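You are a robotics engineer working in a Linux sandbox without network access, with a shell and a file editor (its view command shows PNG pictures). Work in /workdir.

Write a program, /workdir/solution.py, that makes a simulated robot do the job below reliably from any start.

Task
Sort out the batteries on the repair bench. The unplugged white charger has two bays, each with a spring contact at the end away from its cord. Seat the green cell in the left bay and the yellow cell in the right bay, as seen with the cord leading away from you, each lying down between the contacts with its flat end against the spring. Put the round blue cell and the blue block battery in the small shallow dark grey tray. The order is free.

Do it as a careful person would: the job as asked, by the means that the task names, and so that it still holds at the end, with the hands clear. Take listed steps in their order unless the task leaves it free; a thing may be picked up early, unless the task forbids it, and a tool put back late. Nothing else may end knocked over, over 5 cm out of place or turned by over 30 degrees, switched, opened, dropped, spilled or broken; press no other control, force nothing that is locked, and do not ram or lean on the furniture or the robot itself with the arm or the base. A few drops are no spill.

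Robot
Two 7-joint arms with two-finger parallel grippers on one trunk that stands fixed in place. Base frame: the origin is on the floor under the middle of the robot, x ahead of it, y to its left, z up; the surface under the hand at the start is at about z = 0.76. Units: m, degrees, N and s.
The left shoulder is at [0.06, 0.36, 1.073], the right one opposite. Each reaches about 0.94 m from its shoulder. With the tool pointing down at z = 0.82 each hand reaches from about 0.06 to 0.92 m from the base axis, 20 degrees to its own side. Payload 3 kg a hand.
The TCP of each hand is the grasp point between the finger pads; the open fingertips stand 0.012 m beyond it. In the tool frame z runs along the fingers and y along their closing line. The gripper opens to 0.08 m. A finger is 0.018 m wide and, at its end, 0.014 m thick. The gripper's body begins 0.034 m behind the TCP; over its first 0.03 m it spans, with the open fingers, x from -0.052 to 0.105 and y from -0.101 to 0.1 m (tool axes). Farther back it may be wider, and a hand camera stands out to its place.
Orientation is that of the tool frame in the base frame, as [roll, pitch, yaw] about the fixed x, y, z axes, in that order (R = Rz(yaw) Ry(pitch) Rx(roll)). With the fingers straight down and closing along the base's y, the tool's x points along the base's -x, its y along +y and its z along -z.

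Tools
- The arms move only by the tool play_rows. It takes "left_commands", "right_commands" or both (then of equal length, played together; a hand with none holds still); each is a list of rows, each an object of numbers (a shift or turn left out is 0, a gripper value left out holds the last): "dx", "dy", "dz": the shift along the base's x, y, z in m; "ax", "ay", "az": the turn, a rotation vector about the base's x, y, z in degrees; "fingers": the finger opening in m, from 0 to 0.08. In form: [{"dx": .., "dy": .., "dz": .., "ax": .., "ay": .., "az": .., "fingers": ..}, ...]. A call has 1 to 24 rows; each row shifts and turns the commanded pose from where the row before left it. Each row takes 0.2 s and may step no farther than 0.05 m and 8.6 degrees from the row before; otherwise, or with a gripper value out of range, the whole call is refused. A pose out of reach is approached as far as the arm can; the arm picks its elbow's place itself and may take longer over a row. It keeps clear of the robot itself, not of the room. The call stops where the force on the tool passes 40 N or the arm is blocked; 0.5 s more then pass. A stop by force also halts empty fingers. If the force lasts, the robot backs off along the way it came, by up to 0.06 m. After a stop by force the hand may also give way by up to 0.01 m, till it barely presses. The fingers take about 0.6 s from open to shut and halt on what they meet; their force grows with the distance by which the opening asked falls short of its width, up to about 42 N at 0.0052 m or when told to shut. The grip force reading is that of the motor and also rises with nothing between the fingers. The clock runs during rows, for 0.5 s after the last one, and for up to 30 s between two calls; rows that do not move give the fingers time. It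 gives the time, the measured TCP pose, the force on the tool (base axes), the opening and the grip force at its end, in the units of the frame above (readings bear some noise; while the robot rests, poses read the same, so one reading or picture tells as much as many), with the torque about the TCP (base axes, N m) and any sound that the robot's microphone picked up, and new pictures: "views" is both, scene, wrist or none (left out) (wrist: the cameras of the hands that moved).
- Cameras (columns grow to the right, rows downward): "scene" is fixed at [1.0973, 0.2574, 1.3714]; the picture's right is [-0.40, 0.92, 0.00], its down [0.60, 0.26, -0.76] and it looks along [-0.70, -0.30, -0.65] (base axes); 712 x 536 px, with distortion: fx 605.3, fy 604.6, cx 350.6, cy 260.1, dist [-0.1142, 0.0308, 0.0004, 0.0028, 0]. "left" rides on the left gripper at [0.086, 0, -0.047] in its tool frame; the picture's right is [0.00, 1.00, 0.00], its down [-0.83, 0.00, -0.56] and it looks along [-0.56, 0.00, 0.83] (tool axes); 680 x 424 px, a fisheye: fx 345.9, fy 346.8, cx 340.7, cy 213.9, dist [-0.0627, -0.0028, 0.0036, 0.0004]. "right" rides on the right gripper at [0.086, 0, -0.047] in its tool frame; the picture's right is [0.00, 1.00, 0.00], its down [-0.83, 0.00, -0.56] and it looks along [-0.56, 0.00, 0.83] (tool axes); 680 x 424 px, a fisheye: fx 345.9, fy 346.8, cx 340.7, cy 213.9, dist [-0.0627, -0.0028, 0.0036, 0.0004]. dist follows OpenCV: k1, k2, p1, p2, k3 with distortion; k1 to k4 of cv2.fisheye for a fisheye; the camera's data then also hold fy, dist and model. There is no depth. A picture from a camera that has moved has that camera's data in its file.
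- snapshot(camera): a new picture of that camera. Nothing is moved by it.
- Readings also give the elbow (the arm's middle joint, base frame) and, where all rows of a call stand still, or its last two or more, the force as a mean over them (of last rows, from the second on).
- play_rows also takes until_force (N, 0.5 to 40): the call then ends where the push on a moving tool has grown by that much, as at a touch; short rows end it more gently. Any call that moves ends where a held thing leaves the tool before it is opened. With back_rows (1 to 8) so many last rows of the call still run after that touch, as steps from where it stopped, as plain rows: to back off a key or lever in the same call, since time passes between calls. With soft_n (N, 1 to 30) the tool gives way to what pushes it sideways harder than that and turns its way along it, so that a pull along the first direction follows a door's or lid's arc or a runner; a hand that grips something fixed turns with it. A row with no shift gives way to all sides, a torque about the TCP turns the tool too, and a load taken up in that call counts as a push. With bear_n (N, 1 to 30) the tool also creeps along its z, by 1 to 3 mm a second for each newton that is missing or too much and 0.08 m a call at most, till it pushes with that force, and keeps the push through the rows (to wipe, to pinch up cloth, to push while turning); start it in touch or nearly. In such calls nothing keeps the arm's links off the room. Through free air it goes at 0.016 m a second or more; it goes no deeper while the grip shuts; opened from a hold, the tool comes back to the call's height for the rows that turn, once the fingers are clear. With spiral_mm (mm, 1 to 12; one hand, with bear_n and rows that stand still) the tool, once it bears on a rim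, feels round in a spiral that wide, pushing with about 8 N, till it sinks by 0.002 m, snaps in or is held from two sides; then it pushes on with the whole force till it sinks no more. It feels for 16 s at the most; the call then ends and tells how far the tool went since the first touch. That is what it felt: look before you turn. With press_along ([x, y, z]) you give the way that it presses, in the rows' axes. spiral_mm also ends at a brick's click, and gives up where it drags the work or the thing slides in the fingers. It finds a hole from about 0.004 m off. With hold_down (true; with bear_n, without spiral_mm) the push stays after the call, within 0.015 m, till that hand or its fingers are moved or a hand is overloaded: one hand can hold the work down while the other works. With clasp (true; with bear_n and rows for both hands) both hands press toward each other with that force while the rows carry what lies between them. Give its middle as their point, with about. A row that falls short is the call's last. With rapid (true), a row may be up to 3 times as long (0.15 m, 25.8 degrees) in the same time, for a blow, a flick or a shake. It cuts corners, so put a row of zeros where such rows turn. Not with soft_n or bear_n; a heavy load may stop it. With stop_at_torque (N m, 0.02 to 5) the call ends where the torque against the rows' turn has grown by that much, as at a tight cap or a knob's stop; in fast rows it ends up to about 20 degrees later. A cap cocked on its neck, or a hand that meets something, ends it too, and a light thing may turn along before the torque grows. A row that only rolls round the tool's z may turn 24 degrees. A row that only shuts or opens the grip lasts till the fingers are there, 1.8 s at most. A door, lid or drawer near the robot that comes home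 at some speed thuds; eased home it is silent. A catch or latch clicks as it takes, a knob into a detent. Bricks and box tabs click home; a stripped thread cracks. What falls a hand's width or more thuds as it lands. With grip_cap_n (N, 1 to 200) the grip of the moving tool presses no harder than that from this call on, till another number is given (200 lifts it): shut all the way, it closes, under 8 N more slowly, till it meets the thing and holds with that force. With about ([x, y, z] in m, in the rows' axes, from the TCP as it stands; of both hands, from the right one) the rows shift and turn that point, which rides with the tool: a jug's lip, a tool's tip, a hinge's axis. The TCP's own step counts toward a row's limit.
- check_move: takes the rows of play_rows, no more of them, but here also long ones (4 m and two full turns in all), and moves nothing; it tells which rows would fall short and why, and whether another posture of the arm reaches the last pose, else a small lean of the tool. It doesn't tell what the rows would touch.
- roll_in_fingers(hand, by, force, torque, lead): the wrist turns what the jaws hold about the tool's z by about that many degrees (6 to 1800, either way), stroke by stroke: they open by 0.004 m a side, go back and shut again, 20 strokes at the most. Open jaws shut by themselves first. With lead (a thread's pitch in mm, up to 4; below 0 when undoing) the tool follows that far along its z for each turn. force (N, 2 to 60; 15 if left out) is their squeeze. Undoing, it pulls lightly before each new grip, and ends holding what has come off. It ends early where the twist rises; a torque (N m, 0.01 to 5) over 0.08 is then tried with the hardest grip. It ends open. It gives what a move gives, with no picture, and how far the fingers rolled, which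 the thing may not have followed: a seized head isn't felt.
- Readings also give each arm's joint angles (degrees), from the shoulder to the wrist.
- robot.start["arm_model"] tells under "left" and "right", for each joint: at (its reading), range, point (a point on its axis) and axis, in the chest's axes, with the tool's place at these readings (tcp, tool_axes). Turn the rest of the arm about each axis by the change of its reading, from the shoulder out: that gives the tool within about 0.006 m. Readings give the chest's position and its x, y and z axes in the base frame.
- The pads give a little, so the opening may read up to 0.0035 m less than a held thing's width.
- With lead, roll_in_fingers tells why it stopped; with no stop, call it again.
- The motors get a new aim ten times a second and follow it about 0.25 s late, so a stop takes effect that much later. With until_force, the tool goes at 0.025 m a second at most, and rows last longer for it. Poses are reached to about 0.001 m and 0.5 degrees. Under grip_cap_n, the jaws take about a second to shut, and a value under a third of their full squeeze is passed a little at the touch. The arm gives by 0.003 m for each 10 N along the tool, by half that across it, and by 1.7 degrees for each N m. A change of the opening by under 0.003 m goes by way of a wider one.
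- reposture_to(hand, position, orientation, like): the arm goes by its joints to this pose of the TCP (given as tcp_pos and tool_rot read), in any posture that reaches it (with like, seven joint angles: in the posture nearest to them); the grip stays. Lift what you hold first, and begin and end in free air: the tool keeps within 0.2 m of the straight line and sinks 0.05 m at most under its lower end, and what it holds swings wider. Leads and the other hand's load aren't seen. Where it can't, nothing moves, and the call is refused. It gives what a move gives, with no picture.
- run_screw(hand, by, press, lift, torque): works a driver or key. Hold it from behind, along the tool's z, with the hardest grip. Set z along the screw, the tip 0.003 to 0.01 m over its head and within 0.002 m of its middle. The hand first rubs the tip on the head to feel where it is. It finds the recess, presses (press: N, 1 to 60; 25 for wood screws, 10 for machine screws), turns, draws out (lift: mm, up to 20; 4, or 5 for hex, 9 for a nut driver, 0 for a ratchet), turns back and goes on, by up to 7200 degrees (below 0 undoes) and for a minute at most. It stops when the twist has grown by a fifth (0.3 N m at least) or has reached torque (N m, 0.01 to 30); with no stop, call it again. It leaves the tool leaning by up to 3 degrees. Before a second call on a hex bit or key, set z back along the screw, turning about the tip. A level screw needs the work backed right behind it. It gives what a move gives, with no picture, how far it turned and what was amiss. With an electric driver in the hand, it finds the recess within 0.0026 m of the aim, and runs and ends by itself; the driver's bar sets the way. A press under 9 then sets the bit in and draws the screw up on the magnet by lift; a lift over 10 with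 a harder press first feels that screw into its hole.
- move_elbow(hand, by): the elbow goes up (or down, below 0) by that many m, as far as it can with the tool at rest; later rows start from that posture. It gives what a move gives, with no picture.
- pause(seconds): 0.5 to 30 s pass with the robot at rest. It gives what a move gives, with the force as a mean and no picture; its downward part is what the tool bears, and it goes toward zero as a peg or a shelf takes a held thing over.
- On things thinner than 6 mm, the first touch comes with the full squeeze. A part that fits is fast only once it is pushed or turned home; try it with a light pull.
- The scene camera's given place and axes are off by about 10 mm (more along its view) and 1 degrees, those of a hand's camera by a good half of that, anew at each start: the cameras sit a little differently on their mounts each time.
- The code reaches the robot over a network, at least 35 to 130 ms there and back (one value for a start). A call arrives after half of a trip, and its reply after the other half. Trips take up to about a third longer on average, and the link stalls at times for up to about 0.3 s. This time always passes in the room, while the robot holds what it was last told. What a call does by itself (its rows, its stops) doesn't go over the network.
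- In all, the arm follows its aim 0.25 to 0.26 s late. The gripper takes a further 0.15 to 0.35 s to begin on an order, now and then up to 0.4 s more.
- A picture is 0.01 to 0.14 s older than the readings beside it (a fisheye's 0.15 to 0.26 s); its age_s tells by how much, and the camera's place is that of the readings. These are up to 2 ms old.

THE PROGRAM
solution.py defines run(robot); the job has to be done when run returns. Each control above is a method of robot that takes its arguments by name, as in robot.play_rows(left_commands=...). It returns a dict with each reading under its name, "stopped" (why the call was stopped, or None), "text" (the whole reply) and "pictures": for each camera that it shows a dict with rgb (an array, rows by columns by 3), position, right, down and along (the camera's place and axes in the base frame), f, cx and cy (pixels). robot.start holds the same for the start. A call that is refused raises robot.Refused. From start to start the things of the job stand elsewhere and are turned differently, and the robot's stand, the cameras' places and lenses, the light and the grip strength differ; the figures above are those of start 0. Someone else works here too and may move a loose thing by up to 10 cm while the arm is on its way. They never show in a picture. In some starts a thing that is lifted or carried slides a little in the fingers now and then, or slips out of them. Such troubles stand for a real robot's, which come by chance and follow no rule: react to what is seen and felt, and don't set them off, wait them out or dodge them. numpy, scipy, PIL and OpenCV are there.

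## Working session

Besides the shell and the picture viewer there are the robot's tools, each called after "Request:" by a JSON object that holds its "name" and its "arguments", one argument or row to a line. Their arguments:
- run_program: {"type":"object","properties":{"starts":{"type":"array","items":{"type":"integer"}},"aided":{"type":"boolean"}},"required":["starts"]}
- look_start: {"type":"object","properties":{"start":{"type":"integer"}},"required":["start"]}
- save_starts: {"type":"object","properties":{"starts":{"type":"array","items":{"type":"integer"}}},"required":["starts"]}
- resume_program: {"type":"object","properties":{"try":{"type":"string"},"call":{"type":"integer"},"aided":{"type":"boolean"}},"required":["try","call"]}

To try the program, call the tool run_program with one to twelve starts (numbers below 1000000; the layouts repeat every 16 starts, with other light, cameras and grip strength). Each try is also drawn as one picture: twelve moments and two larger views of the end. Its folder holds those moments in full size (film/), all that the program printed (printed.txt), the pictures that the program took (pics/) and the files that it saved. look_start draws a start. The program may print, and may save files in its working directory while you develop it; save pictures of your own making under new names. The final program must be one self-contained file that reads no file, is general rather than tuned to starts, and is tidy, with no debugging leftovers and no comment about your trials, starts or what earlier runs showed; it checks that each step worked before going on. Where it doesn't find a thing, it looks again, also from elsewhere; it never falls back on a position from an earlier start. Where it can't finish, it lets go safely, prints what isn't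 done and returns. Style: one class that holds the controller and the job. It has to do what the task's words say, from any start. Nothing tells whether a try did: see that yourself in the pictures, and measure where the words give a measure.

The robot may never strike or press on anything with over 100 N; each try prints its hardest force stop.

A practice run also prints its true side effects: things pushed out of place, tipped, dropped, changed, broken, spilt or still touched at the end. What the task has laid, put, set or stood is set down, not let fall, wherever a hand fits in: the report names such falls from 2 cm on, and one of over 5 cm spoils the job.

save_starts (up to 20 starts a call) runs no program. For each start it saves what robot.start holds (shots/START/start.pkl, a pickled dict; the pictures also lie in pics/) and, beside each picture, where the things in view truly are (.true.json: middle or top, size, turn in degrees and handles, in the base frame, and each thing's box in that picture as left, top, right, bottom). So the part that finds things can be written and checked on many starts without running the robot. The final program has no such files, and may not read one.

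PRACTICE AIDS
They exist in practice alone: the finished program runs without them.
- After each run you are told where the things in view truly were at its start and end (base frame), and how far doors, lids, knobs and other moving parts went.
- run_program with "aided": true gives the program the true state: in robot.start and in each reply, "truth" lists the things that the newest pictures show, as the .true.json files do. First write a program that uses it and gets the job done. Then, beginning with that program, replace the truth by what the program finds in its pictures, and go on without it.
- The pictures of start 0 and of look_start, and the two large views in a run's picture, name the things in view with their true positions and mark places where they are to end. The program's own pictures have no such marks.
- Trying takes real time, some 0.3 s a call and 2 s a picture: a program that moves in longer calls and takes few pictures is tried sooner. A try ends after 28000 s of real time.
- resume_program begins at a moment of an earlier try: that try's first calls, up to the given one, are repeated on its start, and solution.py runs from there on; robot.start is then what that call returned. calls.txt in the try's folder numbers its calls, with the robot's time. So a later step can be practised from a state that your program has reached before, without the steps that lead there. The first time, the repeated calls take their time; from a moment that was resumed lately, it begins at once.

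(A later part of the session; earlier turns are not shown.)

Request:
{"name": "run_program", "arguments": {
  "starts": [65,79,66,71,73,76],
  "aided": true
}}

```text
start 65: the program ran to its end; ended at 512 s after 337 calls; force stops 0; side effects: none; picture: runs/016_start65/film.png
truly, at the start (base frame, m): rechargeable cell middle [0.697, 0.184, 0.767], turned -150.0 degrees; left charger bay top [0.758, -0.025, 0.786], turned -90.0 degrees; rechargeable cell middle [0.71, -0.18, 0.767], turned -90.0 degrees; right charger bay top [0.758, -0.075, 0.786], turned -90.0 degrees; rechargeable cell middle [0.635, -0.161, 0.767], turned 4.0 degrees; cell tray top [0.541, -0.232, 0.764], turned 45.0 degrees; block battery middle [0.473, 0.103, 0.784], turned 120.0 degrees; cell tray middle [0.541, -0.232, 0.766], turned 45.0 degrees; left spring contact middle [0.733, -0.025, 0.793], slid to -0.0 (shut 0.0, open 0.005); right spring contact middle [0.733, -0.075, 0.793], slid to -0.0 (shut 0.0, open 0.005); battery charger middle [0.78, -0.05, 0.779], turned -90.0 degrees; tool drawer middle [0.58, 0.285, 0.623], slid to 0.0 (shut 0.0, open 0.32); lead drawer middle [0.58, -0.385, 0.623], slid to 0.0 (shut 0.0, open 0.32); pedal circuit board middle [0.915, 0.2, 0.77], turned -86.0 degrees; open pedal shell middle [0.89, 0.345, 0.778], turned -114.0 degrees
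truly, at the end (base frame, m): rechargeable cell middle [0.758, -0.024, 0.793], turned -91.0 degrees; left charger bay top [0.758, -0.025, 0.786], turned -91.0 degrees; rechargeable cell middle [0.758, -0.075, 0.793], turned -91.0 degrees; right charger bay top [0.757, -0.075, 0.786], turned -91.0 degrees; rechargeable cell middle [0.551, -0.218, 0.771], turned 46.0 degrees; cell tray top [0.541, -0.232, 0.764], turned 45.0 degrees; block battery middle [0.531, -0.24, 0.788], turned 135.0 degrees; cell tray middle [0.541, -0.232, 0.766], turned 45.0 degrees
truly, parts that move: left spring contact slides from 0 (shut) to 5 (open) mm: -0 at the start, -0 to 2.1 on the way, 1.9 at the end; right spring contact slides from 0 (shut) to 5 (open) mm: -0 at the start, -0 to 2.3 on the way, 2 at the end; tool drawer slides from 0 (shut) to 320 (open) mm: 0 at the start, 0 to 0 on the way, 0 at the end; lead drawer slides from 0 (shut) to 320 (open) mm: 0 at the start, 0 to 0 on the way, 0 at the end; heat knob turns from 0 (shut) to 270 (open) degrees: 0 at the start, 0 to 0 on the way, 0 at the end; soldering station switch turns from -12 (shut) to 12 (open) degrees: -12 at the start, -12 to -12 on the way, -12 at the end; disc player play key slides from 0 (shut) to 2 (open) mm: -0 at the start, -0 to -0 on the way, -0 at the end
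The green cell: it slipped out of the fingers.
The yellow cell: it slipped out of the fingers.
All four batteries are in place.
views 64 calls 337 real 533 {'play_rows': 371, 'snapshot': 94, 'check_move': 15}

start 79: the program ran to its end; ended at 416 s after 264 calls; force stops 0; side effects: none; picture: runs/016_start79/film.png
truly, at the start (base frame, m): rechargeable cell middle [0.694, 0.138, 0.767], turned -61.0 degrees; left charger bay top [0.758, 0.075, 0.786], turned -90.0 degrees; rechargeable cell middle [0.71, -0.08, 0.767], turned -90.0 degrees; right charger bay top [0.758, 0.025, 0.786], turned -90.0 degrees; rechargeable cell middle [0.638, -0.076, 0.767], turned -100.0 degrees; cell tray top [0.524, -0.086, 0.764], turned 73.0 degrees; block battery middle [0.611, 0.402, 0.784], turned 19.0 degrees; cell tray middle [0.524, -0.086, 0.766], turned 73.0 degrees; left spring contact middle [0.733, 0.075, 0.793], slid to -0.0 (shut 0.0, open 0.005); right spring contact middle [0.733, 0.025, 0.793], slid to -0.0 (shut 0.0, open 0.005); battery charger middle [0.78, 0.05, 0.779], turned -90.0 degrees
truly, at the end (base frame, m): rechargeable cell middle [0.759, 0.077, 0.793], turned -90.0 degrees; left charger bay top [0.758, 0.076, 0.786], turned -90.0 degrees; rechargeable cell middle [0.759, 0.025, 0.793], turned -90.0 degrees; right charger bay top [0.759, 0.026, 0.786], turned -90.0 degrees; rechargeable cell middle [0.529, -0.071, 0.771], turned -107.0 degrees; cell tray top [0.524, -0.086, 0.764], turned 73.0 degrees; block battery middle [0.519, -0.101, 0.788], turned -17.0 degrees
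truly, parts that move: left spring contact slides from 0 (shut) to 5 (open) mm: -0 at the start, -0 to 2 on the way, 1.9 at the end; right spring contact slides from 0 (shut) to 5 (open) mm: -0 at the start, -0 to 2 on the way, 2 at the end; lead drawer slides from 0 (shut) to 320 (open) mm: 0 at the start, 0 to 0 on the way, 0 at the end; tool drawer slides from 0 (shut) to 320 (open) mm: 0 at the start, 0 to 0 on the way, 0 at the end; disc player lid turns from 0 (shut) to 95 (open) degrees: -0 at the start, -0 to -0 on the way, -0 at the end
All four batteries are in place.
views 56 calls 264 real 446 {'play_rows': 317, 'snapshot': 79, 'check_move': 7}

start 66: the program ran to its end; ended at 590 s after 358 calls; force stops 0; side effects: none; picture: runs/016_start66/film.png
truly, at the start (base frame, m): rechargeable cell middle [0.706, 0.219, 0.767], turned 161.0 degrees; left charger bay top [0.758, 0.025, 0.786], turned -90.0 degrees; rechargeable cell middle [0.691, -0.127, 0.767], turned -32.0 degrees; right charger bay top [0.758, -0.025, 0.786], turned -90.0 degrees; rechargeable cell middle [0.61, -0.13, 0.767], turned -90.0 degrees; cell tray top [0.598, 0.162, 0.764], turned 104.0 degrees; block battery middle [0.458, 0.339, 0.784], turned -114.0 degrees; cell tray middle [0.598, 0.162, 0.766], turned 104.0 degrees; right spring contact middle [0.733, -0.025, 0.793], slid to -0.0 (shut 0.0, open 0.005); left spring contact middle [0.733, 0.025, 0.793], slid to -0.0 (shut 0.0, open 0.005); battery charger middle [0.78, 0.0, 0.779], turned -90.0 degrees; lead drawer middle [0.58, -0.335, 0.623], slid to 0.0 (shut 0.0, open 0.32); lesson disc middle [0.895, -0.345, 0.761], turned -50.0 degrees; tool drawer middle [0.58, 0.335, 0.623], slid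 to 0.0 (shut 0.0, open 0.32); music disc middle [0.95, -0.215, 0.761], turned -90.0 degrees
truly, at the end (base frame, m): rechargeable cell middle [0.759, 0.027, 0.793], turned -91.0 degrees; left charger bay top [0.758, 0.027, 0.786], turned -91.0 degrees; rechargeable cell middle [0.758, -0.023, 0.793], turned -91.0 degrees; right charger bay top [0.758, -0.023, 0.786], turned -91.0 degrees; rechargeable cell middle [0.603, 0.149, 0.771], turned -76.0 degrees; cell tray top [0.598, 0.162, 0.764], turned 104.0 degrees; block battery middle [0.595, 0.176, 0.788], turned -166.0 degrees
truly, parts that move: right spring contact slides from 0 (shut) to 5 (open) mm: -0 at the start, -0 to 2 on the way, 2 at the end; left spring contact slides from 0 (shut) to 5 (open) mm: -0 at the start, -0 to 2.2 on the way, 1.9 at the end; lead drawer slides from 0 (shut) to 320 (open) mm: 0 at the start, 0 to 0 on the way, 0 at the end; tool drawer slides from 0 (shut) to 320 (open) mm: 0 at the start, 0 to 0 on the way, 0 at the end; soldering station switch turns from -12 (shut) to 12 (open) degrees: -12 at the start, -12 to -12 on the way, -12 at the end; heat knob turns from 0 (shut) to 270 (open) degrees: 0 at the start, 0 to 0 on the way, 0 at the end; disc player play key slides from 0 (shut) to 2 (open) mm: -0 at the start, -0 to -0 on the way, -0 at the end
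The yellow cell: it did not go down into its bay.
The yellow cell: the fingers did not get hold of it.
All four batteries are in place.
views 67 calls 358 real 564 {'play_rows': 406, 'snapshot': 90, 'check_move': 13}

start 71: the program ran to its end; ended at 497 s after 319 calls; force stops 0; side effects: none; picture: runs/016_start71/film.png
truly, at the start (base frame, m): rechargeable cell middle [0.676, 0.163, 0.767], turned -96.0 degrees; left charger bay top [0.708, 0.025, 0.786], turned -90.0 degrees; rechargeable cell middle [0.679, -0.124, 0.767], turned -37.0 degrees; right charger bay top [0.708, -0.025, 0.786], turned -90.0 degrees; rechargeable cell middle [0.56, -0.13, 0.767], turned -90.0 degrees; cell tray top [0.572, 0.046, 0.764], turned -136.0 degrees; block battery middle [0.557, 0.318, 0.784], turned 174.0 degrees; right spring contact middle [0.683, -0.025, 0.793], slid to -0.0 (shut 0.0, open 0.005); cell tray middle [0.572, 0.046, 0.766], turned -136.0 degrees; left spring contact middle [0.683, 0.025, 0.793], slid to -0.0 (shut 0.0, open 0.005); battery charger middle [0.73, 0.0, 0.779], turned -90.0 degrees; pedal circuit board middle [0.865, 0.25, 0.77], turned -86.0 degrees; open pedal shell middle [0.84, 0.395, 0.778], turned -114.0 degrees; pliers middle [0.724, 0.576, 0.768], turned -62.0 degrees
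truly, at the end (base frame, m): rechargeable cell middle [0.709, 0.024, 0.793], turned -90.0 degrees; left charger bay top [0.708, 0.024, 0.786], turned -90.0 degrees; rechargeable cell middle [0.708, -0.025, 0.793], turned -90.0 degrees; right charger bay top [0.708, -0.026, 0.786], turned -90.0 degrees; rechargeable cell middle [0.563, 0.036, 0.771], turned -136.0 degrees; cell tray top [0.572, 0.046, 0.764], turned -136.0 degrees; block battery middle [0.583, 0.057, 0.788], turned 133.0 degrees
truly, parts that move: right spring contact slides from 0 (shut) to 5 (open) mm: -0 at the start, -0 to 2.1 on the way, 2 at the end; left spring contact slides from 0 (shut) to 5 (open) mm: -0 at the start, -0 to 2 on the way, 1.9 at the end; disc player lid turns from 0 (shut) to 95 (open) degrees: -0 at the start, -0 to -0 on the way, -0 at the end; lead drawer slides from 0 (shut) to 320 (open) mm: 0 at the start, 0 to 0 on the way, 0 at the end; soldering station switch turns from -12 (shut) to 12 (open) degrees: -12 at the start, -12 to -12 on the way, -12 at the end; tool drawer slides from 0 (shut) to 320 (open) mm: 0 at the start, 0 to 0 on the way, 0 at the end; heat knob turns from 0 (shut) to 270 (open) degrees: 0 at the start, 0 to 0 on the way, 0 at the end; disc player play key slides from 0 (shut) to 2 (open) mm: -0 at the start, -0 to -0 on the way, -0 at the end
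The yellow cell: it slipped out of the fingers.
The yellow cell: it does not lie squarely in the fingers.
All four batteries are in place.
views 62 calls 319 real 524 {'play_rows': 365, 'snapshot': 88, 'check_move': 12}

start 73: the program ran to its end; ended at 654 s after 393 calls; force stops 0; side effects: none; picture: runs/016_start73/film.png
truly, at the start (base frame, m): rechargeable cell middle [0.677, 0.165, 0.767], turned -40.0 degrees; left charger bay top [0.708, 0.025, 0.786], turned -90.0 degrees; rechargeable cell middle [0.673, -0.105, 0.767], turned 39.0 degrees; right charger bay top [0.708, -0.025, 0.786], turned -90.0 degrees; rechargeable cell middle [0.593, -0.122, 0.767], turned 121.0 degrees; cell tray top [0.395, 0.033, 0.764], turned 107.0 degrees; block battery middle [0.747, 0.125, 0.784], turned -117.0 degrees; left spring contact middle [0.683, 0.025, 0.793], slid to -0.0 (shut 0.0, open 0.005); cell tray middle [0.395, 0.033, 0.766], turned 107.0 degrees; right spring contact middle [0.683, -0.025, 0.793], slid to -0.0 (shut 0.0, open 0.005); battery charger middle [0.73, 0.0, 0.779], turned -90.0 degrees; tool drawer middle [0.53, 0.335, 0.623], slid to 0.0 (shut 0.0, open 0.32); pedal circuit board middle [0.865, 0.25, 0.77], turned -86.0 degrees; open pedal shell middle [0.84, 0.395, 0.778], turned -114.0 degrees; lead drawer middle [0.53, -0.335, 0.623], slid to 0.0 (shut 0.0, open 0.32)
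truly, at the end (base frame, m): rechargeable cell middle [0.707, 0.029, 0.793], turned -90.0 degrees; left charger bay top [0.707, 0.029, 0.786], turned -90.0 degrees; rechargeable cell middle [0.707, -0.019, 0.793], turned -90.0 degrees; right charger bay top [0.707, -0.021, 0.786], turned -90.0 degrees; rechargeable cell middle [0.399, 0.019, 0.771], turned 106.0 degrees; cell tray top [0.395, 0.033, 0.764], turned 107.0 degrees; block battery middle [0.389, 0.048, 0.788], turned -163.0 degrees
truly, parts that move: left spring contact slides from 0 (shut) to 5 (open) mm: -0 at the start, -0 to 2 on the way, 1.9 at the end; right spring contact slides from 0 (shut) to 5 (open) mm: -0 at the start, -0 to 2.1 on the way, 2 at the end; tool drawer slides from 0 (shut) to 320 (open) mm: 0 at the start, 0 to 0 on the way, 0 at the end; lead drawer slides from 0 (shut) to 320 (open) mm: 0 at the start, 0 to 0 on the way, 0 at the end; soldering station switch turns from -12 (shut) to 12 (open) degrees: -12 at the start, -12 to -12 on the way, -12 at the end; heat knob turns from 0 (shut) to 270 (open) degrees: 0 at the start, 0 to 0 on the way, 0 at the end; disc player play key slides from 0 (shut) to 2 (open) mm: -0 at the start, -0 to -0 on the way, -0 at the end; disc player lid turns from 0 (shut) to 95 (open) degrees: -0 at the start, -0 to -0 on the way, -0 at the end
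The yellow cell: the fingers did not get hold of it.
All four batteries are in place.
views 77 calls 393 real 631 {'play_rows': 444, 'snapshot': 109, 'check_move': 11, 'reposture_to': 3}

start 76: the program ran to its end; ended at 577 s after 373 calls; force stops 0; side effects: none; picture: runs/016_start76/film.png
truly, at the start (base frame, m): rechargeable cell middle [0.748, 0.162, 0.767], turned 75.0 degrees; left charger bay top [0.808, -0.025, 0.786], turned -90.0 degrees; rechargeable cell middle [0.754, -0.196, 0.767], turned 105.0 degrees; right charger bay top [0.808, -0.075, 0.786], turned -90.0 degrees; rechargeable cell middle [0.699, -0.191, 0.767], turned 19.0 degrees; cell tray top [0.498, -0.215, 0.764], turned 43.0 degrees; block battery middle [0.744, 0.208, 0.784], turned 9.0 degrees; cell tray middle [0.498, -0.215, 0.766], turned 43.0 degrees; right spring contact middle [0.783, -0.075, 0.793], slid to -0.0 (shut 0.0, open 0.005); left spring contact middle [0.783, -0.025, 0.793], slid to -0.0 (shut 0.0, open 0.005); lead drawer middle [0.63, -0.385, 0.623], slid to 0.0 (shut 0.0, open 0.32); battery charger middle [0.83, -0.05, 0.779], turned -90.0 degrees
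truly, at the end (base frame, m): rechargeable cell middle [0.808, -0.025, 0.793], turned -90.0 degrees; left charger bay top [0.808, -0.025, 0.786], turned -90.0 degrees; rechargeable cell middle [0.808, -0.075, 0.793], turned -90.0 degrees; right charger bay top [0.808, -0.075, 0.786], turned -90.0 degrees; rechargeable cell middle [0.509, -0.203, 0.771], turned 43.0 degrees; cell tray top [0.498, -0.215, 0.764], turned 43.0 degrees; block battery middle [0.488, -0.224, 0.788], turned -47.0 degrees; cell tray middle [0.498, -0.215, 0.766], turned 43.0 degrees
truly, parts that move: right spring contact slides from 0 (shut) to 5 (open) mm: -0 at the start, -0 to 2.1 on the way, 2 at the end; left spring contact slides from 0 (shut) to 5 (open) mm: -0 at the start, -0 to 2.1 on the way, 1.9 at the end; lead drawer slides from 0 (shut) to 320 (open) mm: 0 at the start, 0 to 0 on the way, 0 at the end; heat knob turns from 0 (shut) to 270 (open) degrees: 0 at the start, 0 to 0 on the way, 0 at the end; soldering station switch turns from -12 (shut) to 12 (open) degrees: -12 at the start, -12 to -12 on the way, -12 at the end; tool drawer slides from 0 (shut) to 320 (open) mm: 0 at the start, 0 to 0 on the way, 0 at the end; disc player lid turns from 0 (shut) to 95 (open) degrees: -0 at the start, -0 to -0 on the way, -0 at the end; disc player play key slides from 0 (shut) to 2 (open) mm: -0 at the start, -0 to -0 on the way, -0 at the end
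The yellow cell: it is no longer where it was.
The yellow cell: it slipped out of the fingers.
All four batteries are in place.
views 71 calls 373 real 558 {'play_rows': 395, 'snapshot': 92, 'check_move': 13, 'reposture_to': 3}
```

```bash
cd /workdir && ls && wc -l p1_vision.py p2_job.py dev.py && cat mk.sh && ls runs | tail -12
```

```text
b1.py
b2.pkl
b2.py
b3.py
base.py
bm.py
c1.py
c2.py
c3.py
c4.py
c5.py
cal0.pkl
cal0b.pkl
cam0.py
col.py
corr0.npy
dev.py
drop.py
e1.py
e2.py
e3.py
e4.py
e5.py
ed.py
fitgeo.py
fitgeo2.py
g1.py
g2.py
g3.py
geo.pkl
h1.py
h2.py
h3.py
h4.py
h5.py
h6.py
m0.pkl
mk.sh
mkpol.py
mkset.py
mont.py
old1_v1.py
old2_v1.py
ov.py
p1_vision.py
p2_job.py
pics
pol.pkl
q1.py
q2.py
q3.py
q4.py
q5.py
q6.py
rl.py
runs
shots
single.pkl
sol.py
solA.py
solution.py
start0
t1.py
t2.py
t3.py
t4.py
t5.py
t6.py
t7.py
tab.py
v
  732 p1_vision.py
  682 p2_job.py
   55 dev.py
 1469 total
#!/bin/sh
# mk.sh [dev|drop]
cd /workdir
cat p1_vision.py p2_job.py > sol.py
case "$1" in dev) cat sol.py dev.py > solution.py;; drop) cat sol.py dev.py drop.py > solution.py;; *) cp sol.py solution.py;; esac
python -c "import solution"
014_start21
014_start6
015_start1
015_start15
015_start19
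015_start27
016_start65
016_start66
016_start71
016_start73
016_start76
016_start79
```

```bash
cd /workdir && cat p1_vision.py | head -520
```

```text
"""Sorts the batteries on the repair bench.

The hand cameras are calibrated on the charger, and every thing is located by fitting its
outline. A cell enters its bay button first: the button is set against the fixed contact, the
flat end is lowered down the spring's ramp, and the shut fingertips press the cell home. The
blue batteries are set down in the tray by touch.

Lengths are in metres and angles in degrees. A pose is a 4 x 4 matrix in the base frame.
"""
from contextlib import suppress
from itertools import chain, islice, product
from operator import itemgetter
from types import SimpleNamespace

import cv2
import numpy as np
from numpy.linalg import inv, norm
from scipy.optimize import least_squares
from scipy.spatial.transform import Rotation

MM = 0.001
BENCH_Z = 0.76

# The loose things. A cell's x axis runs from its flat end to its button.
CELL_SIZE = np.array([48.1, 13.9, 13.9]) * MM
CELL_RADIUS = CELL_SIZE[1] / 2
BUTTON_X = 25.6 * MM
END_FOR_END = np.diag([-1.0, -1.0, 1.0, 1.0])
BLOCK_SIZE = np.array([26, 17.2, 45]) * MM
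BLOCK_TERMINALS = 3 * MM
TRAY_SIZE = np.array([99.5, 69.5, 12]) * MM
TRAY_INSIDE = np.array([47, 32]) * MM
TRAY_FLOOR_Z = -2 * MM
TRAY_BOXES = np.array([[[-50, -35, -6], [50, 35, -2]],
                       [[-50, -35, -6], [-47, 35, 6]], [[47, -35, -6], [50, 35, 6]],
                       [[-50, -35, -6], [50, -32, 6]], [[-50, 32, -6], [50, 35, 6]]]) * MM
GREEN, YELLOW, BLUE, BLOCK, TRAY = "green cell", "yellow cell", "blue cell", "block battery", "tray"
CHARGER, BENCH = "charger", "bench"
CELLS = (GREEN, YELLOW, BLUE)
COLOUR = {GREEN: "green", YELLOW: "yellow", BLUE: "blue", BLOCK: "blue", TRAY: "grey"}
SIZES = {GREEN: [CELL_SIZE], YELLOW: [CELL_SIZE], BLUE: [CELL_SIZE], TRAY: [TRAY_SIZE],
         BLOCK: [BLOCK_SIZE, BLOCK_SIZE[[2, 0, 1]], BLOCK_SIZE[[2, 1, 0]]]}

# The charger, as boxes. Its origin is on the deck between the bays, and x points to the cord.
DECK = 26 * MM
BAY_Y = {GREEN: 25 * MM, YELLOW: -25 * MM}
CONTACT_X = 25.25 * MM
SUPPORTS = (0, 4 * MM, DECK, DECK + 4.3 * MM)
CHARGER_BODY = np.array([[[-43, -57.5, -26], [87, 57.5, 0]]]) * MM
CHARGER_BLACK = np.array(
    [[[43.3, -32.1, 0], [77.1, 41.6, 0.2]],
     [[27.6, -44.5, 0], [31.1, 44.5, 10.2]],
     [[-35.3, -44.5, 0], [-32.6, 44.5, 7.1]]]
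    + [[[-26.1, y - 1.05, 0], [27.6, y + 1.05, 4.3]] for y in (-35.7, -14.25, 14.25, 35.7)]) * MM
CHARGER_METAL = np.array(
    [[[25.2, y - 6, 0], [29.2, y + 6, 12.3]] for y in (-25, 25)]
    + [[[-28.5, y - 6, 0], [-21.5, y + 6, 16.6]] for y in (-25, 25)]) * MM
CHARGER_BOXES = np.vstack([CHARGER_BODY, CHARGER_BLACK, CHARGER_METAL])

# The hand, as boxes in the tool frame. The finger's are measured from its pad.
FINGER = np.array([[[-9, 0, -8], [9, 14, 12]], [[-10.5, 3, -36], [10.5, 27, -12]]]) * MM
HAND = np.array([[[-32, -104, -125], [32, 104, -31]],
                 [[-53, -22, -85], [-32, 22, -31]],
                 [[32, -20, -75], [108, 20, -31]],
                 [[-60, -70, -250], [60, 70, -110]]]) * MM
WIDE = 0.08
DOWN = np.diag([-1.0, 1.0, -1.0, 1.0])

# The arms.
SIDE = {"left": 1, "right": -1}
SHOULDER = {hand: np.array([0.06, 0.36 * side, 1.073]) for hand, side in SIDE.items()}
ARM_LENGTH = 0.695
WRIST_BEHIND, WRIST_ASIDE = 0.207, 0.088
WRIST_RANGE = 150
SHOULDER_RANGE = 100
WORKING_RADIUS = 0.88
TRAVEL_Z = BENCH_Z + 0.065
CARRY_Z = BENCH_Z + 0.02
LOAD_CLEARANCE, LOAD_MARGIN = 0.01, 0.06
EASY_SPAN = 0.74
PARKING = np.array([0.34, 0.49, 1.06])
READY, READY_JOINTS = np.array([0.65, 0.25, 1.0]), [5, 12, 5, 113, 0, 55, 10]
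ROWS_PER_CALL = 24
REACH_CHECKS = 12

# Tints: that of the wood under the lamps and in white light, and what sets each colour off.
WOOD_AS_LIT, WOOD = (0.28, -0.58), np.array([0.21, -0.38])
HUE = {"green": (-1, 0), "yellow": (0, -1), "blue": (-1, 1), "grey": (-1, 1)}

# Fitting: how far a thing may shift and turn, and the agreement that settles where it is.
ON_A_PLANE = (0.005, 0.005, 0, 0, 0, 8)
HELD_FAST = (0.0003, 0.0005, 0.0003, 0, 0.4, 0.5)
SLID = (0.003, 0.0005, 0.003, 0, 4, 0.5)
UNCALIBRATED = (0.02, 0.02, 0.01, 1, 1, 5)
OUTLINE_POINTS = 120
EDGE_STEP = 0.5
CONVINCING, CLEARLY = 0.68, 0.06
PROMISING, WELL_TRUSTED = 0.45, 0.62
BUTTON_CONTRAST = (0.15, 0.55)

# The job. A station is the x and y that the left hand points at, its yaw and its distance;
# those for calibration are in the charger's frame. The right hand mirrors them.
ORDER = (BLUE, BLOCK, GREEN, YELLOW)
ROUNDS, ATTEMPTS = 3, 7
SURVEY_STATIONS = (((0.62, 0.1, 0, 0.22), (0.42, 0.16, 0, 0.24)),
                   ((0.56, 0.42, 0, 0.22), (0.76, 0.3, 180, 0.2), (0.78, 0.02, 180, 0.18)),
                   ((0.74, 0.1, 90, 0.15), (0.52, 0.02, 90, 0.17), (0.5, 0.3, 180, 0.17)))
CALIBRATION_STATIONS = ((0, 0.05, 0, 0.16), (0.02, -0.02, 0, 0.07), (-0.05, 0.01, 90, 0.08),
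                        (0, 0.07, 180, 0.08), (0, 0, 170, 0.06), (-0.02, 0.02, 130, 0.11),
                        (0, 0.03, 50, 0.1), (0.02, 0.02, 0, 0.11))
CALIBRATION_VIEWS = 5
PITCHES = (-24, -12, 0, 10, 18, 26, 34, 41, 50)
GRIP_DEPTH = 6 * MM
GENTLE_GRIP, FULL_GRIP = 7, 200
RELEASE_GAP = 10 * MM
ENTRY_Z, ENTRY_TILT = 11 * MM, 17
SLIPPED = "left the tool"

first = itemgetter(0)


# ---------------------------------------------------------------- geometry

def frame(position=(0, 0, 0), turn=(0, 0, 0)):
    """The pose with this position and this rotation vector."""
    pose = np.eye(4)
    pose[:3, :3] = cv2.Rodrigues(np.radians(np.asarray(turn, float)))[0]
    pose[:3, 3] = position
    return pose


def transform(pose, points):
    return np.asarray(points) @ pose[:3, :3].T + pose[:3, 3]


def raised(pose, height):
    return frame((0, 0, height)) @ pose


def nudged(pose, change, axes=np.eye(3)):
    """The pose shifted and turned about its own origin, along the given axes."""
    result = frame(turn=axes @ change[3:]) @ pose
    result[:3, 3] = pose[:3, 3] + axes @ change[:3]
    return result


def difference(start, end):
    """The shift and the rotation vector that lead from one pose to another."""
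    turn = Rotation.from_matrix(end[:3, :3] @ start[:3, :3].T).as_rotvec(degrees=True)
    return end[:3, 3] - start[:3, 3], turn


def bearing(vector):
    return np.degrees(np.arctan2(vector[1], vector[0]))


def wrapped(angle):
    return (angle + 180) % 360 - 180


def unit(vectors):
    return vectors / (norm(vectors, axis=-1, keepdims=True) + 1e-12)


def turn_between(start, end):
    """The shortest rotation vector from one direction to another."""
    axis = np.cross(start, end)
    return unit(axis) * np.degrees(np.arctan2(norm(axis), np.dot(start, end)))


def levelled(pose, height=None):
    """The pose without its tilt, and at this height if one is given."""
    x, y, z = pose[:3, 3]
    return frame((x, y, z if height is None else height), (0, 0, bearing(pose[:, 0])))


def tilt_of(pose):
    return norm(turn_between((0, 0, 1), pose[:3, 2]))


def span(hand, place):
    """How far a place is from a shoulder, as seen from above."""
    return norm(place[:2] - SHOULDER[hand][:2])


def box_points(boxes, spacing):
    """Points all over the faces of some boxes."""
    points = []
    for low, high in boxes:
        ticks = [np.linspace(a, b, int(np.ceil((b - a) / spacing)) + 1) for a, b in zip(low, high)]
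        grid = np.stack(np.meshgrid(*ticks), -1).reshape(-1, 3)
        points.append(grid[((grid == low) | (grid == high)).any(1)])
    return np.vstack(points)


FINGER_POINTS = np.vstack([box_points(FINGER[:1], 3.6 * MM), box_points(FINGER[1:], 8 * MM)])
HAND_POINTS = np.vstack([box_points(HAND[:3], 14 * MM), box_points(HAND[3:], 30 * MM)])


def fingers_at(opening):
    """The points of the two fingers at this opening."""
    finger = FINGER_POINTS + (0, opening / 2, 0)
    return finger, finger * (1, -1, 1)


def make_thing(name, size, pose):
    """A loose thing, with the corner points whose hull is its outline."""
    if name in CELLS:
        angles = np.linspace(0, 2 * np.pi, 36, endpoint=False)
        rings = product((-1, 1), ((0, MM), (MM, 0)))
        corners = [(end * (size[0] / 2 - back), (CELL_RADIUS - inset) * np.cos(angle),
                    (CELL_RADIUS - inset) * np.sin(angle))
                   for end, (back, inset) in rings for angle in angles]
    else:
        corners = [(size / 2 - bevel) * signs for signs in product((-1, 1), repeat=3)
                   for bevel in (1 - np.eye(3)) * MM]
    return SimpleNamespace(name=name, size=size, pose=pose, corners=np.array(corners),
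                           trust=0.0, votes=0.0)


def moved_to(thing, pose):
    return SimpleNamespace(**{**vars(thing), "pose": pose})


def corners_of(thing):
    return transform(thing.pose, thing.corners)


def could_be_same(thing, other):
    """Whether two batteries are too near each other, for their colours, to be both there."""
    apart = 14 * MM if COLOUR[thing.name] == COLOUR[other.name] else 8 * MM
    return (TRAY not in (thing.name, other.name)
            and norm(thing.pose[:2, 3] - other.pose[:2, 3]) < apart)


def solid_of(thing):
    """A thing as an obstacle: a level pose and boxes in it."""
    if thing.name == TRAY:
        return thing.pose, TRAY_BOXES
    level = levelled(thing.pose)
    corners = transform(inv(level), corners_of(thing))
    spare = np.eye(3)[np.argmax(thing.size)] * (BLOCK_TERMINALS if thing.name == BLOCK else MM)
    return level, np.array([[corners.min(0) - spare, corners.max(0) + spare]])


def over(points, boxes, margin):
    """Whether each point is over or under each box, give or take a margin."""
    flat = points[:, None, :2]
    return ((flat > boxes[:, 0, :2] - margin) & (flat < boxes[:, 1, :2] + margin)).all(2)


def rays_hit(origin, rays, boxes, length=np.inf):
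    """Whether each ray from the origin meets any of the boxes within so many times its length."""
    with np.errstate(all="ignore"):
        spans = (boxes - origin) / rays[:, None, None, :]
    near, far = spans.min(2).max(2), spans.max(2).min(2)
    return ((near <= far) & (far > 0) & (near < length)).any(1)


def solve(residuals, spread):
    """The change, within about the given spread, that robustly minimises pixel residuals."""
    spread = np.asarray(spread, float)
    basis = np.diag(spread)[:, spread > 0]
    fit = least_squares(lambda x: np.r_[residuals(basis @ (x - 1)), 0.5 * (x - 1)],
                        np.ones(basis.shape[1]), loss="soft_l1", f_scale=0.5,
                        diff_step=1e-4, ftol=1e-4, max_nfev=30)
    return basis @ (fit.x - 1)


# ---------------------------------------------------------------- pictures

def lens_gain(picture, angle):
    return np.polyval(np.r_[picture["dist"][3::-1], 1], angle ** 2)


def project(view, points):
    """The pixels of points, through the fisheye lens."""
    picture = view.picture
    local = (np.asarray(points) - view.pose[:3, 3]) @ view.pose[:3, :3]
    radius = np.hypot(local[..., 0], local[..., 1]) + 1e-12
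    angle = np.arctan2(radius, local[..., 2])
    scale = angle * lens_gain(picture, angle) / radius
    return (local[..., :2] * scale[..., None] * (picture["f"], picture["fy"])
            + (picture["cx"], picture["cy"]))


def pixel_rays(view, pixels):
    """The directions, in the base frame, in which pixels look."""
    picture = view.picture
    flat = (pixels - (picture["cx"], picture["cy"])) / (picture["f"], picture["fy"])
    angle = radius = norm(flat, axis=-1)
    for _ in range(8):
        angle = radius / lens_gain(picture, angle)
    return np.c_[unit(flat) * np.sin(angle)[:, None], np.cos(angle)] @ view.pose[:3, :3].T


def sample(image, pixels):
    """The image's values on a grid of pixels; zero outside of it."""
    pixels = np.clip(pixels, -9, 9999).astype(np.float32)
    return cv2.remap(image.astype(np.float32, copy=False), pixels[..., 0], pixels[..., 1],
                     cv2.INTER_LINEAR)


def disc(radius):
    return cv2.getStructuringElement(cv2.MORPH_ELLIPSE, (2 * radius + 1, 2 * radius + 1))


def grown(mask, radius):
    return cv2.dilate(mask.astype(np.uint8), disc(radius)) > 0


def rim_of(view, points, count):
    """So many points, evenly spaced in the picture, along the outline of a convex body."""
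    rays = points - view.pose[:3, 3]
    rays = transform(frame(turn=turn_between(rays.mean(0), (0, 0, 1))), rays)
    flat = (rays[:, :2] / np.maximum(abs(rays[:, 2:]), MM)).astype(np.float32)
    order = cv2.convexHull(flat, returnPoints=False)[:, 0]
    rim = points[np.r_[order, order[0]]]
    run = np.r_[0, np.cumsum(norm(np.diff(project(view, rim), axis=0), axis=1))]
    spots = np.linspace(0, run[-1], count, endpoint=False)
    return np.column_stack([np.interp(spots, run, values) for values in rim.T])


def silhouette(view, points):
    """The pixels that the convex body with these points covers."""
    corners = np.round(project(view, rim_of(view, points, 200))).astype(np.int32)
    return cv2.fillPoly(np.zeros(view.clear.shape, np.uint8), [corners], 1) > 0


def tints(rgb):
    """The logarithms of red and of blue over green."""
    logs = np.log(rgb + 4)
    return logs[..., ::2] - logs[..., 1:2]


def white_balanced(rgb, clear):
    """The picture without its colour cast, as judged by the bench's wood."""
    seen, wood = tints(rgb[clear][::7]), np.array(WOOD_AS_LIT)
    for width in (0.25, 0.12):
        near = norm(seen - wood, axis=1) < width
        if near.any():
            wood = np.median(seen[near], axis=0)
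    return rgb * np.exp(np.insert(WOOD - wood, 1, 0)).astype(np.float32)


def colour_masks(rgb):
    red, blue = np.moveaxis(tints(cv2.GaussianBlur(rgb, (0, 0), 0.8)), -1, 0)
    return {"wood": (abs(red - WOOD[0]) < 0.16) & (abs(blue - WOOD[1]) < 0.23),
            "green": (red + 0.4 * blue < -0.17) & (blue < -0.05) & (red < 0),
            "yellow": (blue < -0.7) & (abs(red - 0.23) < 0.22),
            "blue": blue - 0.3 * red > 0.28,
            "vivid": np.hypot(red, blue) > 0.47,
            "grey": (abs(blue - 0.04) < 0.19) & (abs(red + 0.02) < 0.15)}


def make_view(picture, mount, tool, opening):
    """A hand camera's picture, with its corrected pose and the pixels that show the room."""
    given = frame(picture["position"])
    axes = np.c_[picture["right"], picture["down"], picture["along"]]
    given[:3, :3] = Rotation.from_matrix(axes).as_matrix()
    view = SimpleNamespace(picture=picture, pose=given if mount is None else given @ mount)
    rows, columns = np.indices(picture["rgb"].shape[:2])
    view.clear = np.hypot(columns - picture["cx"], rows - picture["cy"]) < 0.98 * picture["f"]
    for finger in fingers_at(opening):
        view.clear &= ~grown(silhouette(view, transform(tool, finger)), 20 if mount is None else 2)
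    view.rgb = white_balanced(picture["rgb"].astype(np.float32), view.clear)
    view.masks = colour_masks(view.rgb)
    return view


def seen_from(view, pose):
    return SimpleNamespace(**{**vars(view), "pose": pose})


def along_sight(view, pose, height):
    """The pose, moved along the line of sight until it is at this height."""
    sight = pose[:3, 3] - view.pose[:3, 3]
    return frame(sight * (height - pose[2, 3]) / sight[2]) @ pose


# ---------------------------------------------------------------- finding the loose things

def in_sight(view, points, solids):
    """Which points the picture shows, hidden neither by the hand nor by any of the solids."""
    seen = sample(view.clear, project(view, points)[None])[0] > 0.99
    for pose, boxes in solids.values():
        eye = transform(inv(pose), view.pose[:3, 3])
        local = transform(inv(pose), points)
        standing = boxes[:, 1, 2] > local[:, 2].min() + 2.5 * MM
        seen &= ~rays_hit(eye, local - eye, boxes[standing], 1)
    return seen


def share_in_sight(view, thing, solids):
    return in_sight(view, rim_of(view, corners_of(thing), OUTLINE_POINTS), solids).mean()


def outline(view, thing, solids, reach):
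    """A thing's visible outline, with the edges that lie within reach pixels across it."""
    points = rim_of(view, corners_of(thing), OUTLINE_POINTS)
    pixels = project(view, points)
    along = unit(np.roll(pixels, -1, 0) - np.roll(pixels, 1, 0))
    normals = along[:, ::-1] * (1, -1)
    normals *= np.sign((normals * (pixels - pixels.mean(0))).sum())
    steps = np.arange(-reach - 2, reach + 2.1, EDGE_STEP)
    line = pixels[:, None] + steps[:, None] * normals[:, None]
    colours = np.mean([sample(view.rgb, line + k * along[:, None]) for k in (-1.2, 0, 1.2)], axis=0)
    colours = cv2.GaussianBlur(colours, (7, 1), 1.2)
    inner, outer = colours[:, :-8], colours[:, 8:]
    slope = norm(colours[:, 5:-3] - colours[:, 3:-5], axis=2)
    peaks = (slope > np.roll(slope, 1, 1)) & (slope >= np.roll(slope, -1, 1))
    peaks &= sample(view.clear, line[:, 4:-4]) > 0.99
    sharpness = np.clip(slope / (colours[:, 4:-4].mean(2) + 15) / 0.08 - 0.3, 0, 1)
    fading = np.clip((tints(inner) - tints(outer)) @ HUE[COLOUR[thing.name]] / 0.15, -0.4, 1)
    seen = in_sight(view, points, solids)
    return SimpleNamespace(view=view, points=transform(inv(thing.pose), points[seen]),
                           pixels=pixels[seen], normals=normals[seen],
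                           edges=(peaks * sharpness * (1 + fading) / 2)[seen])


def align(thing, rims, spread, axes, reach):
    """The thing, moved within about the spread so that its outlines lie on the strongest edges."""
    basis = np.diag(spread)[:, np.array(spread) > 0]

    def offsets(change):
        pose = nudged(thing.pose, change, axes)
        return np.concatenate([
            ((project(rim.view, transform(pose, rim.points)) - rim.pixels) * rim.normals).sum(1)
            for rim in rims])

    slopes = np.column_stack([offsets(change / 1000) * 1000 for change in basis.T])
    edges = np.pad(np.vstack([rim.edges for rim in rims]), ((0, 0), (40, 40)))
    count, freedoms = slopes.shape
    best, random = np.zeros(freedoms), np.random.default_rng(0)
    for radius in np.geomspace(reach / 4, 0.1, 9):
        shape = np.linalg.cholesky(inv(slopes.T @ slopes / (count * radius ** 2) + np.eye(freedoms)))
        tries = best + random.normal(size=(600, freedoms)) @ shape.T
        nearness = cv2.GaussianBlur(edges, (61, 1), max(0.8, radius / 2) / EDGE_STEP)
        columns = tries @ slopes.T / EDGE_STEP + (edges.shape[1] - 1) / 2
        support = sample(nearness / (nearness.max() + 1e-9),
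                         np.dstack(np.broadcast_arrays(columns, np.arange(count)))).mean(1)
        best = tries[np.argsort(0.005 * (tries ** 2).sum(1) - support)[:5]].mean(0)
    return moved_to(thing, nudged(thing.pose, basis @ best, axes))


def colour_share(view, thing, solids, scales):
    """How much of the outline, scaled about the middle, has the thing's colour; None if hidden."""
    middle = thing.pose[:3, 3]
    rim = rim_of(view, corners_of(thing), OUTLINE_POINTS)
    rim = rim[in_sight(view, rim, solids)]
    if len(rim) < OUTLINE_POINTS / 7:
        return None
    points = [middle + (rim - middle) * scale for scale in scales]
    return sample(view.masks[COLOUR[thing.name]], project(view, points)).mean()


def agreement(view, thing, solids):
    """From 0 to 1: how well the picture's edges and colours bear out a thing in this pose."""
    inside = colour_share(view, thing, solids, (0.5, 0.7, 0.85))
    if inside is None:
        return 0.0
    outside = colour_share(view, thing, solids, (1.35,))
    edges = outline(view, thing, solids, 1.5).edges * (0.8, 1.3, 1.5, 1.5, 1.5, 1.3, 0.8)
    return min(np.minimum(edges.max(1), 1).mean(), 0.4 + 1.5 * inside) - max(0, outside - 0.1)


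def track(thing, views, solids, spread, axes=np.eye(3), reach=16):
    """Fits a thing to pictures, from where it is believed to be. Gives the worst agreement too."""
    for pixels in (reach, 5):
        rims = [outline(view, thing, solids, pixels) for view in views]
        if min(len(rim.points) for rim in rims) < OUTLINE_POINTS / 7:
            return 0.0, thing
        thing = align(thing, rims, spread, axes, pixels)
    return min(agreement(view, thing, solids) for view in views), thing


def best_match(view, image, body, holes, yaws, heights):
    """The level pose in which a shape best matches an image of the view, seen as from above.

    The image is 1 on the shape and 0 beside it. The shape is a box, less some others.
    """
    step, half = 2.5 * MM, 38
    ticks = np.arange(-0.5, 0.5, step)
    x, y = np.meshgrid(view.pose[0, 3] + ticks, view.pose[1, 3] + ticks)
    image = (image - 0.5) * view.clear
    tops = [sample(image, project(view, np.dstack([x, y, np.full_like(x, z)]))) for z in heights]
    window = np.dstack(np.meshgrid(*[np.arange(-half, half + 1) * step] * 2, 0)).reshape(-1, 3)
    middle = body[0].mean(0) * (1, 1, 0)
    matches = []
    for yaw in yaws:
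        points = transform(frame(middle, (0, 0, -yaw)), window)
        shape = over(points, body, MM)[:, 0] & ~over(points, holes, MM).any(1)
        pattern = np.float32(shape - 0.5 * over(points, body, 15 * MM)[:, 0])
        for z, top in zip(heights, tops):
            scores = cv2.matchTemplate(top, pattern.reshape(2 * half + 1, -1), cv2.TM_CCORR)
            _, score, _, (column, row) = cv2.minMaxLoc(cv2.GaussianBlur(scores, (0, 0), 1.2))
            matches.append((score, frame((x[0, column + half], y[row + half, 0], z), (0, 0, yaw))))
    return max(matches, key=first)[1] @ frame(-middle)


def patches(view, colour):
    """The convex outlines of the solid patches of a colour."""
    mask = (view.masks[colour] & view.clear).astype(np.uint8)
    mask = cv2.morphologyEx(mask, cv2.MORPH_CLOSE, disc(2))
    mask = cv2.morphologyEx(mask, cv2.MORPH_OPEN, disc(1))
    for contour in cv2.findContours(mask, cv2.RETR_EXTERNAL, cv2.CHAIN_APPROX_SIMPLE)[0]:
        hull = cv2.convexHull(contour).astype(np.float32)
        vivid = view.masks["vivid"][cv2.fillPoly(np.zeros_like(mask), [contour], 1) > 0]
        if cv2.contourArea(contour) > max(90, cv2.contourArea(hull) / 3) and vivid.mean() > 0.12:
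            yield hull


def could_rest(place, support, charger):
    """Whether a place is within reach, and something bears a thing so high above the bench."""
    on_charger = charger is not None and over(transform(inv(charger), [place]), CHARGER_BODY, 0)
    return (bool(on_charger) == (support > 0)
            and min(span(hand, place) for hand in SIDE) < WORKING_RADIUS)


def explanations(view, colour, patch, charger):
```

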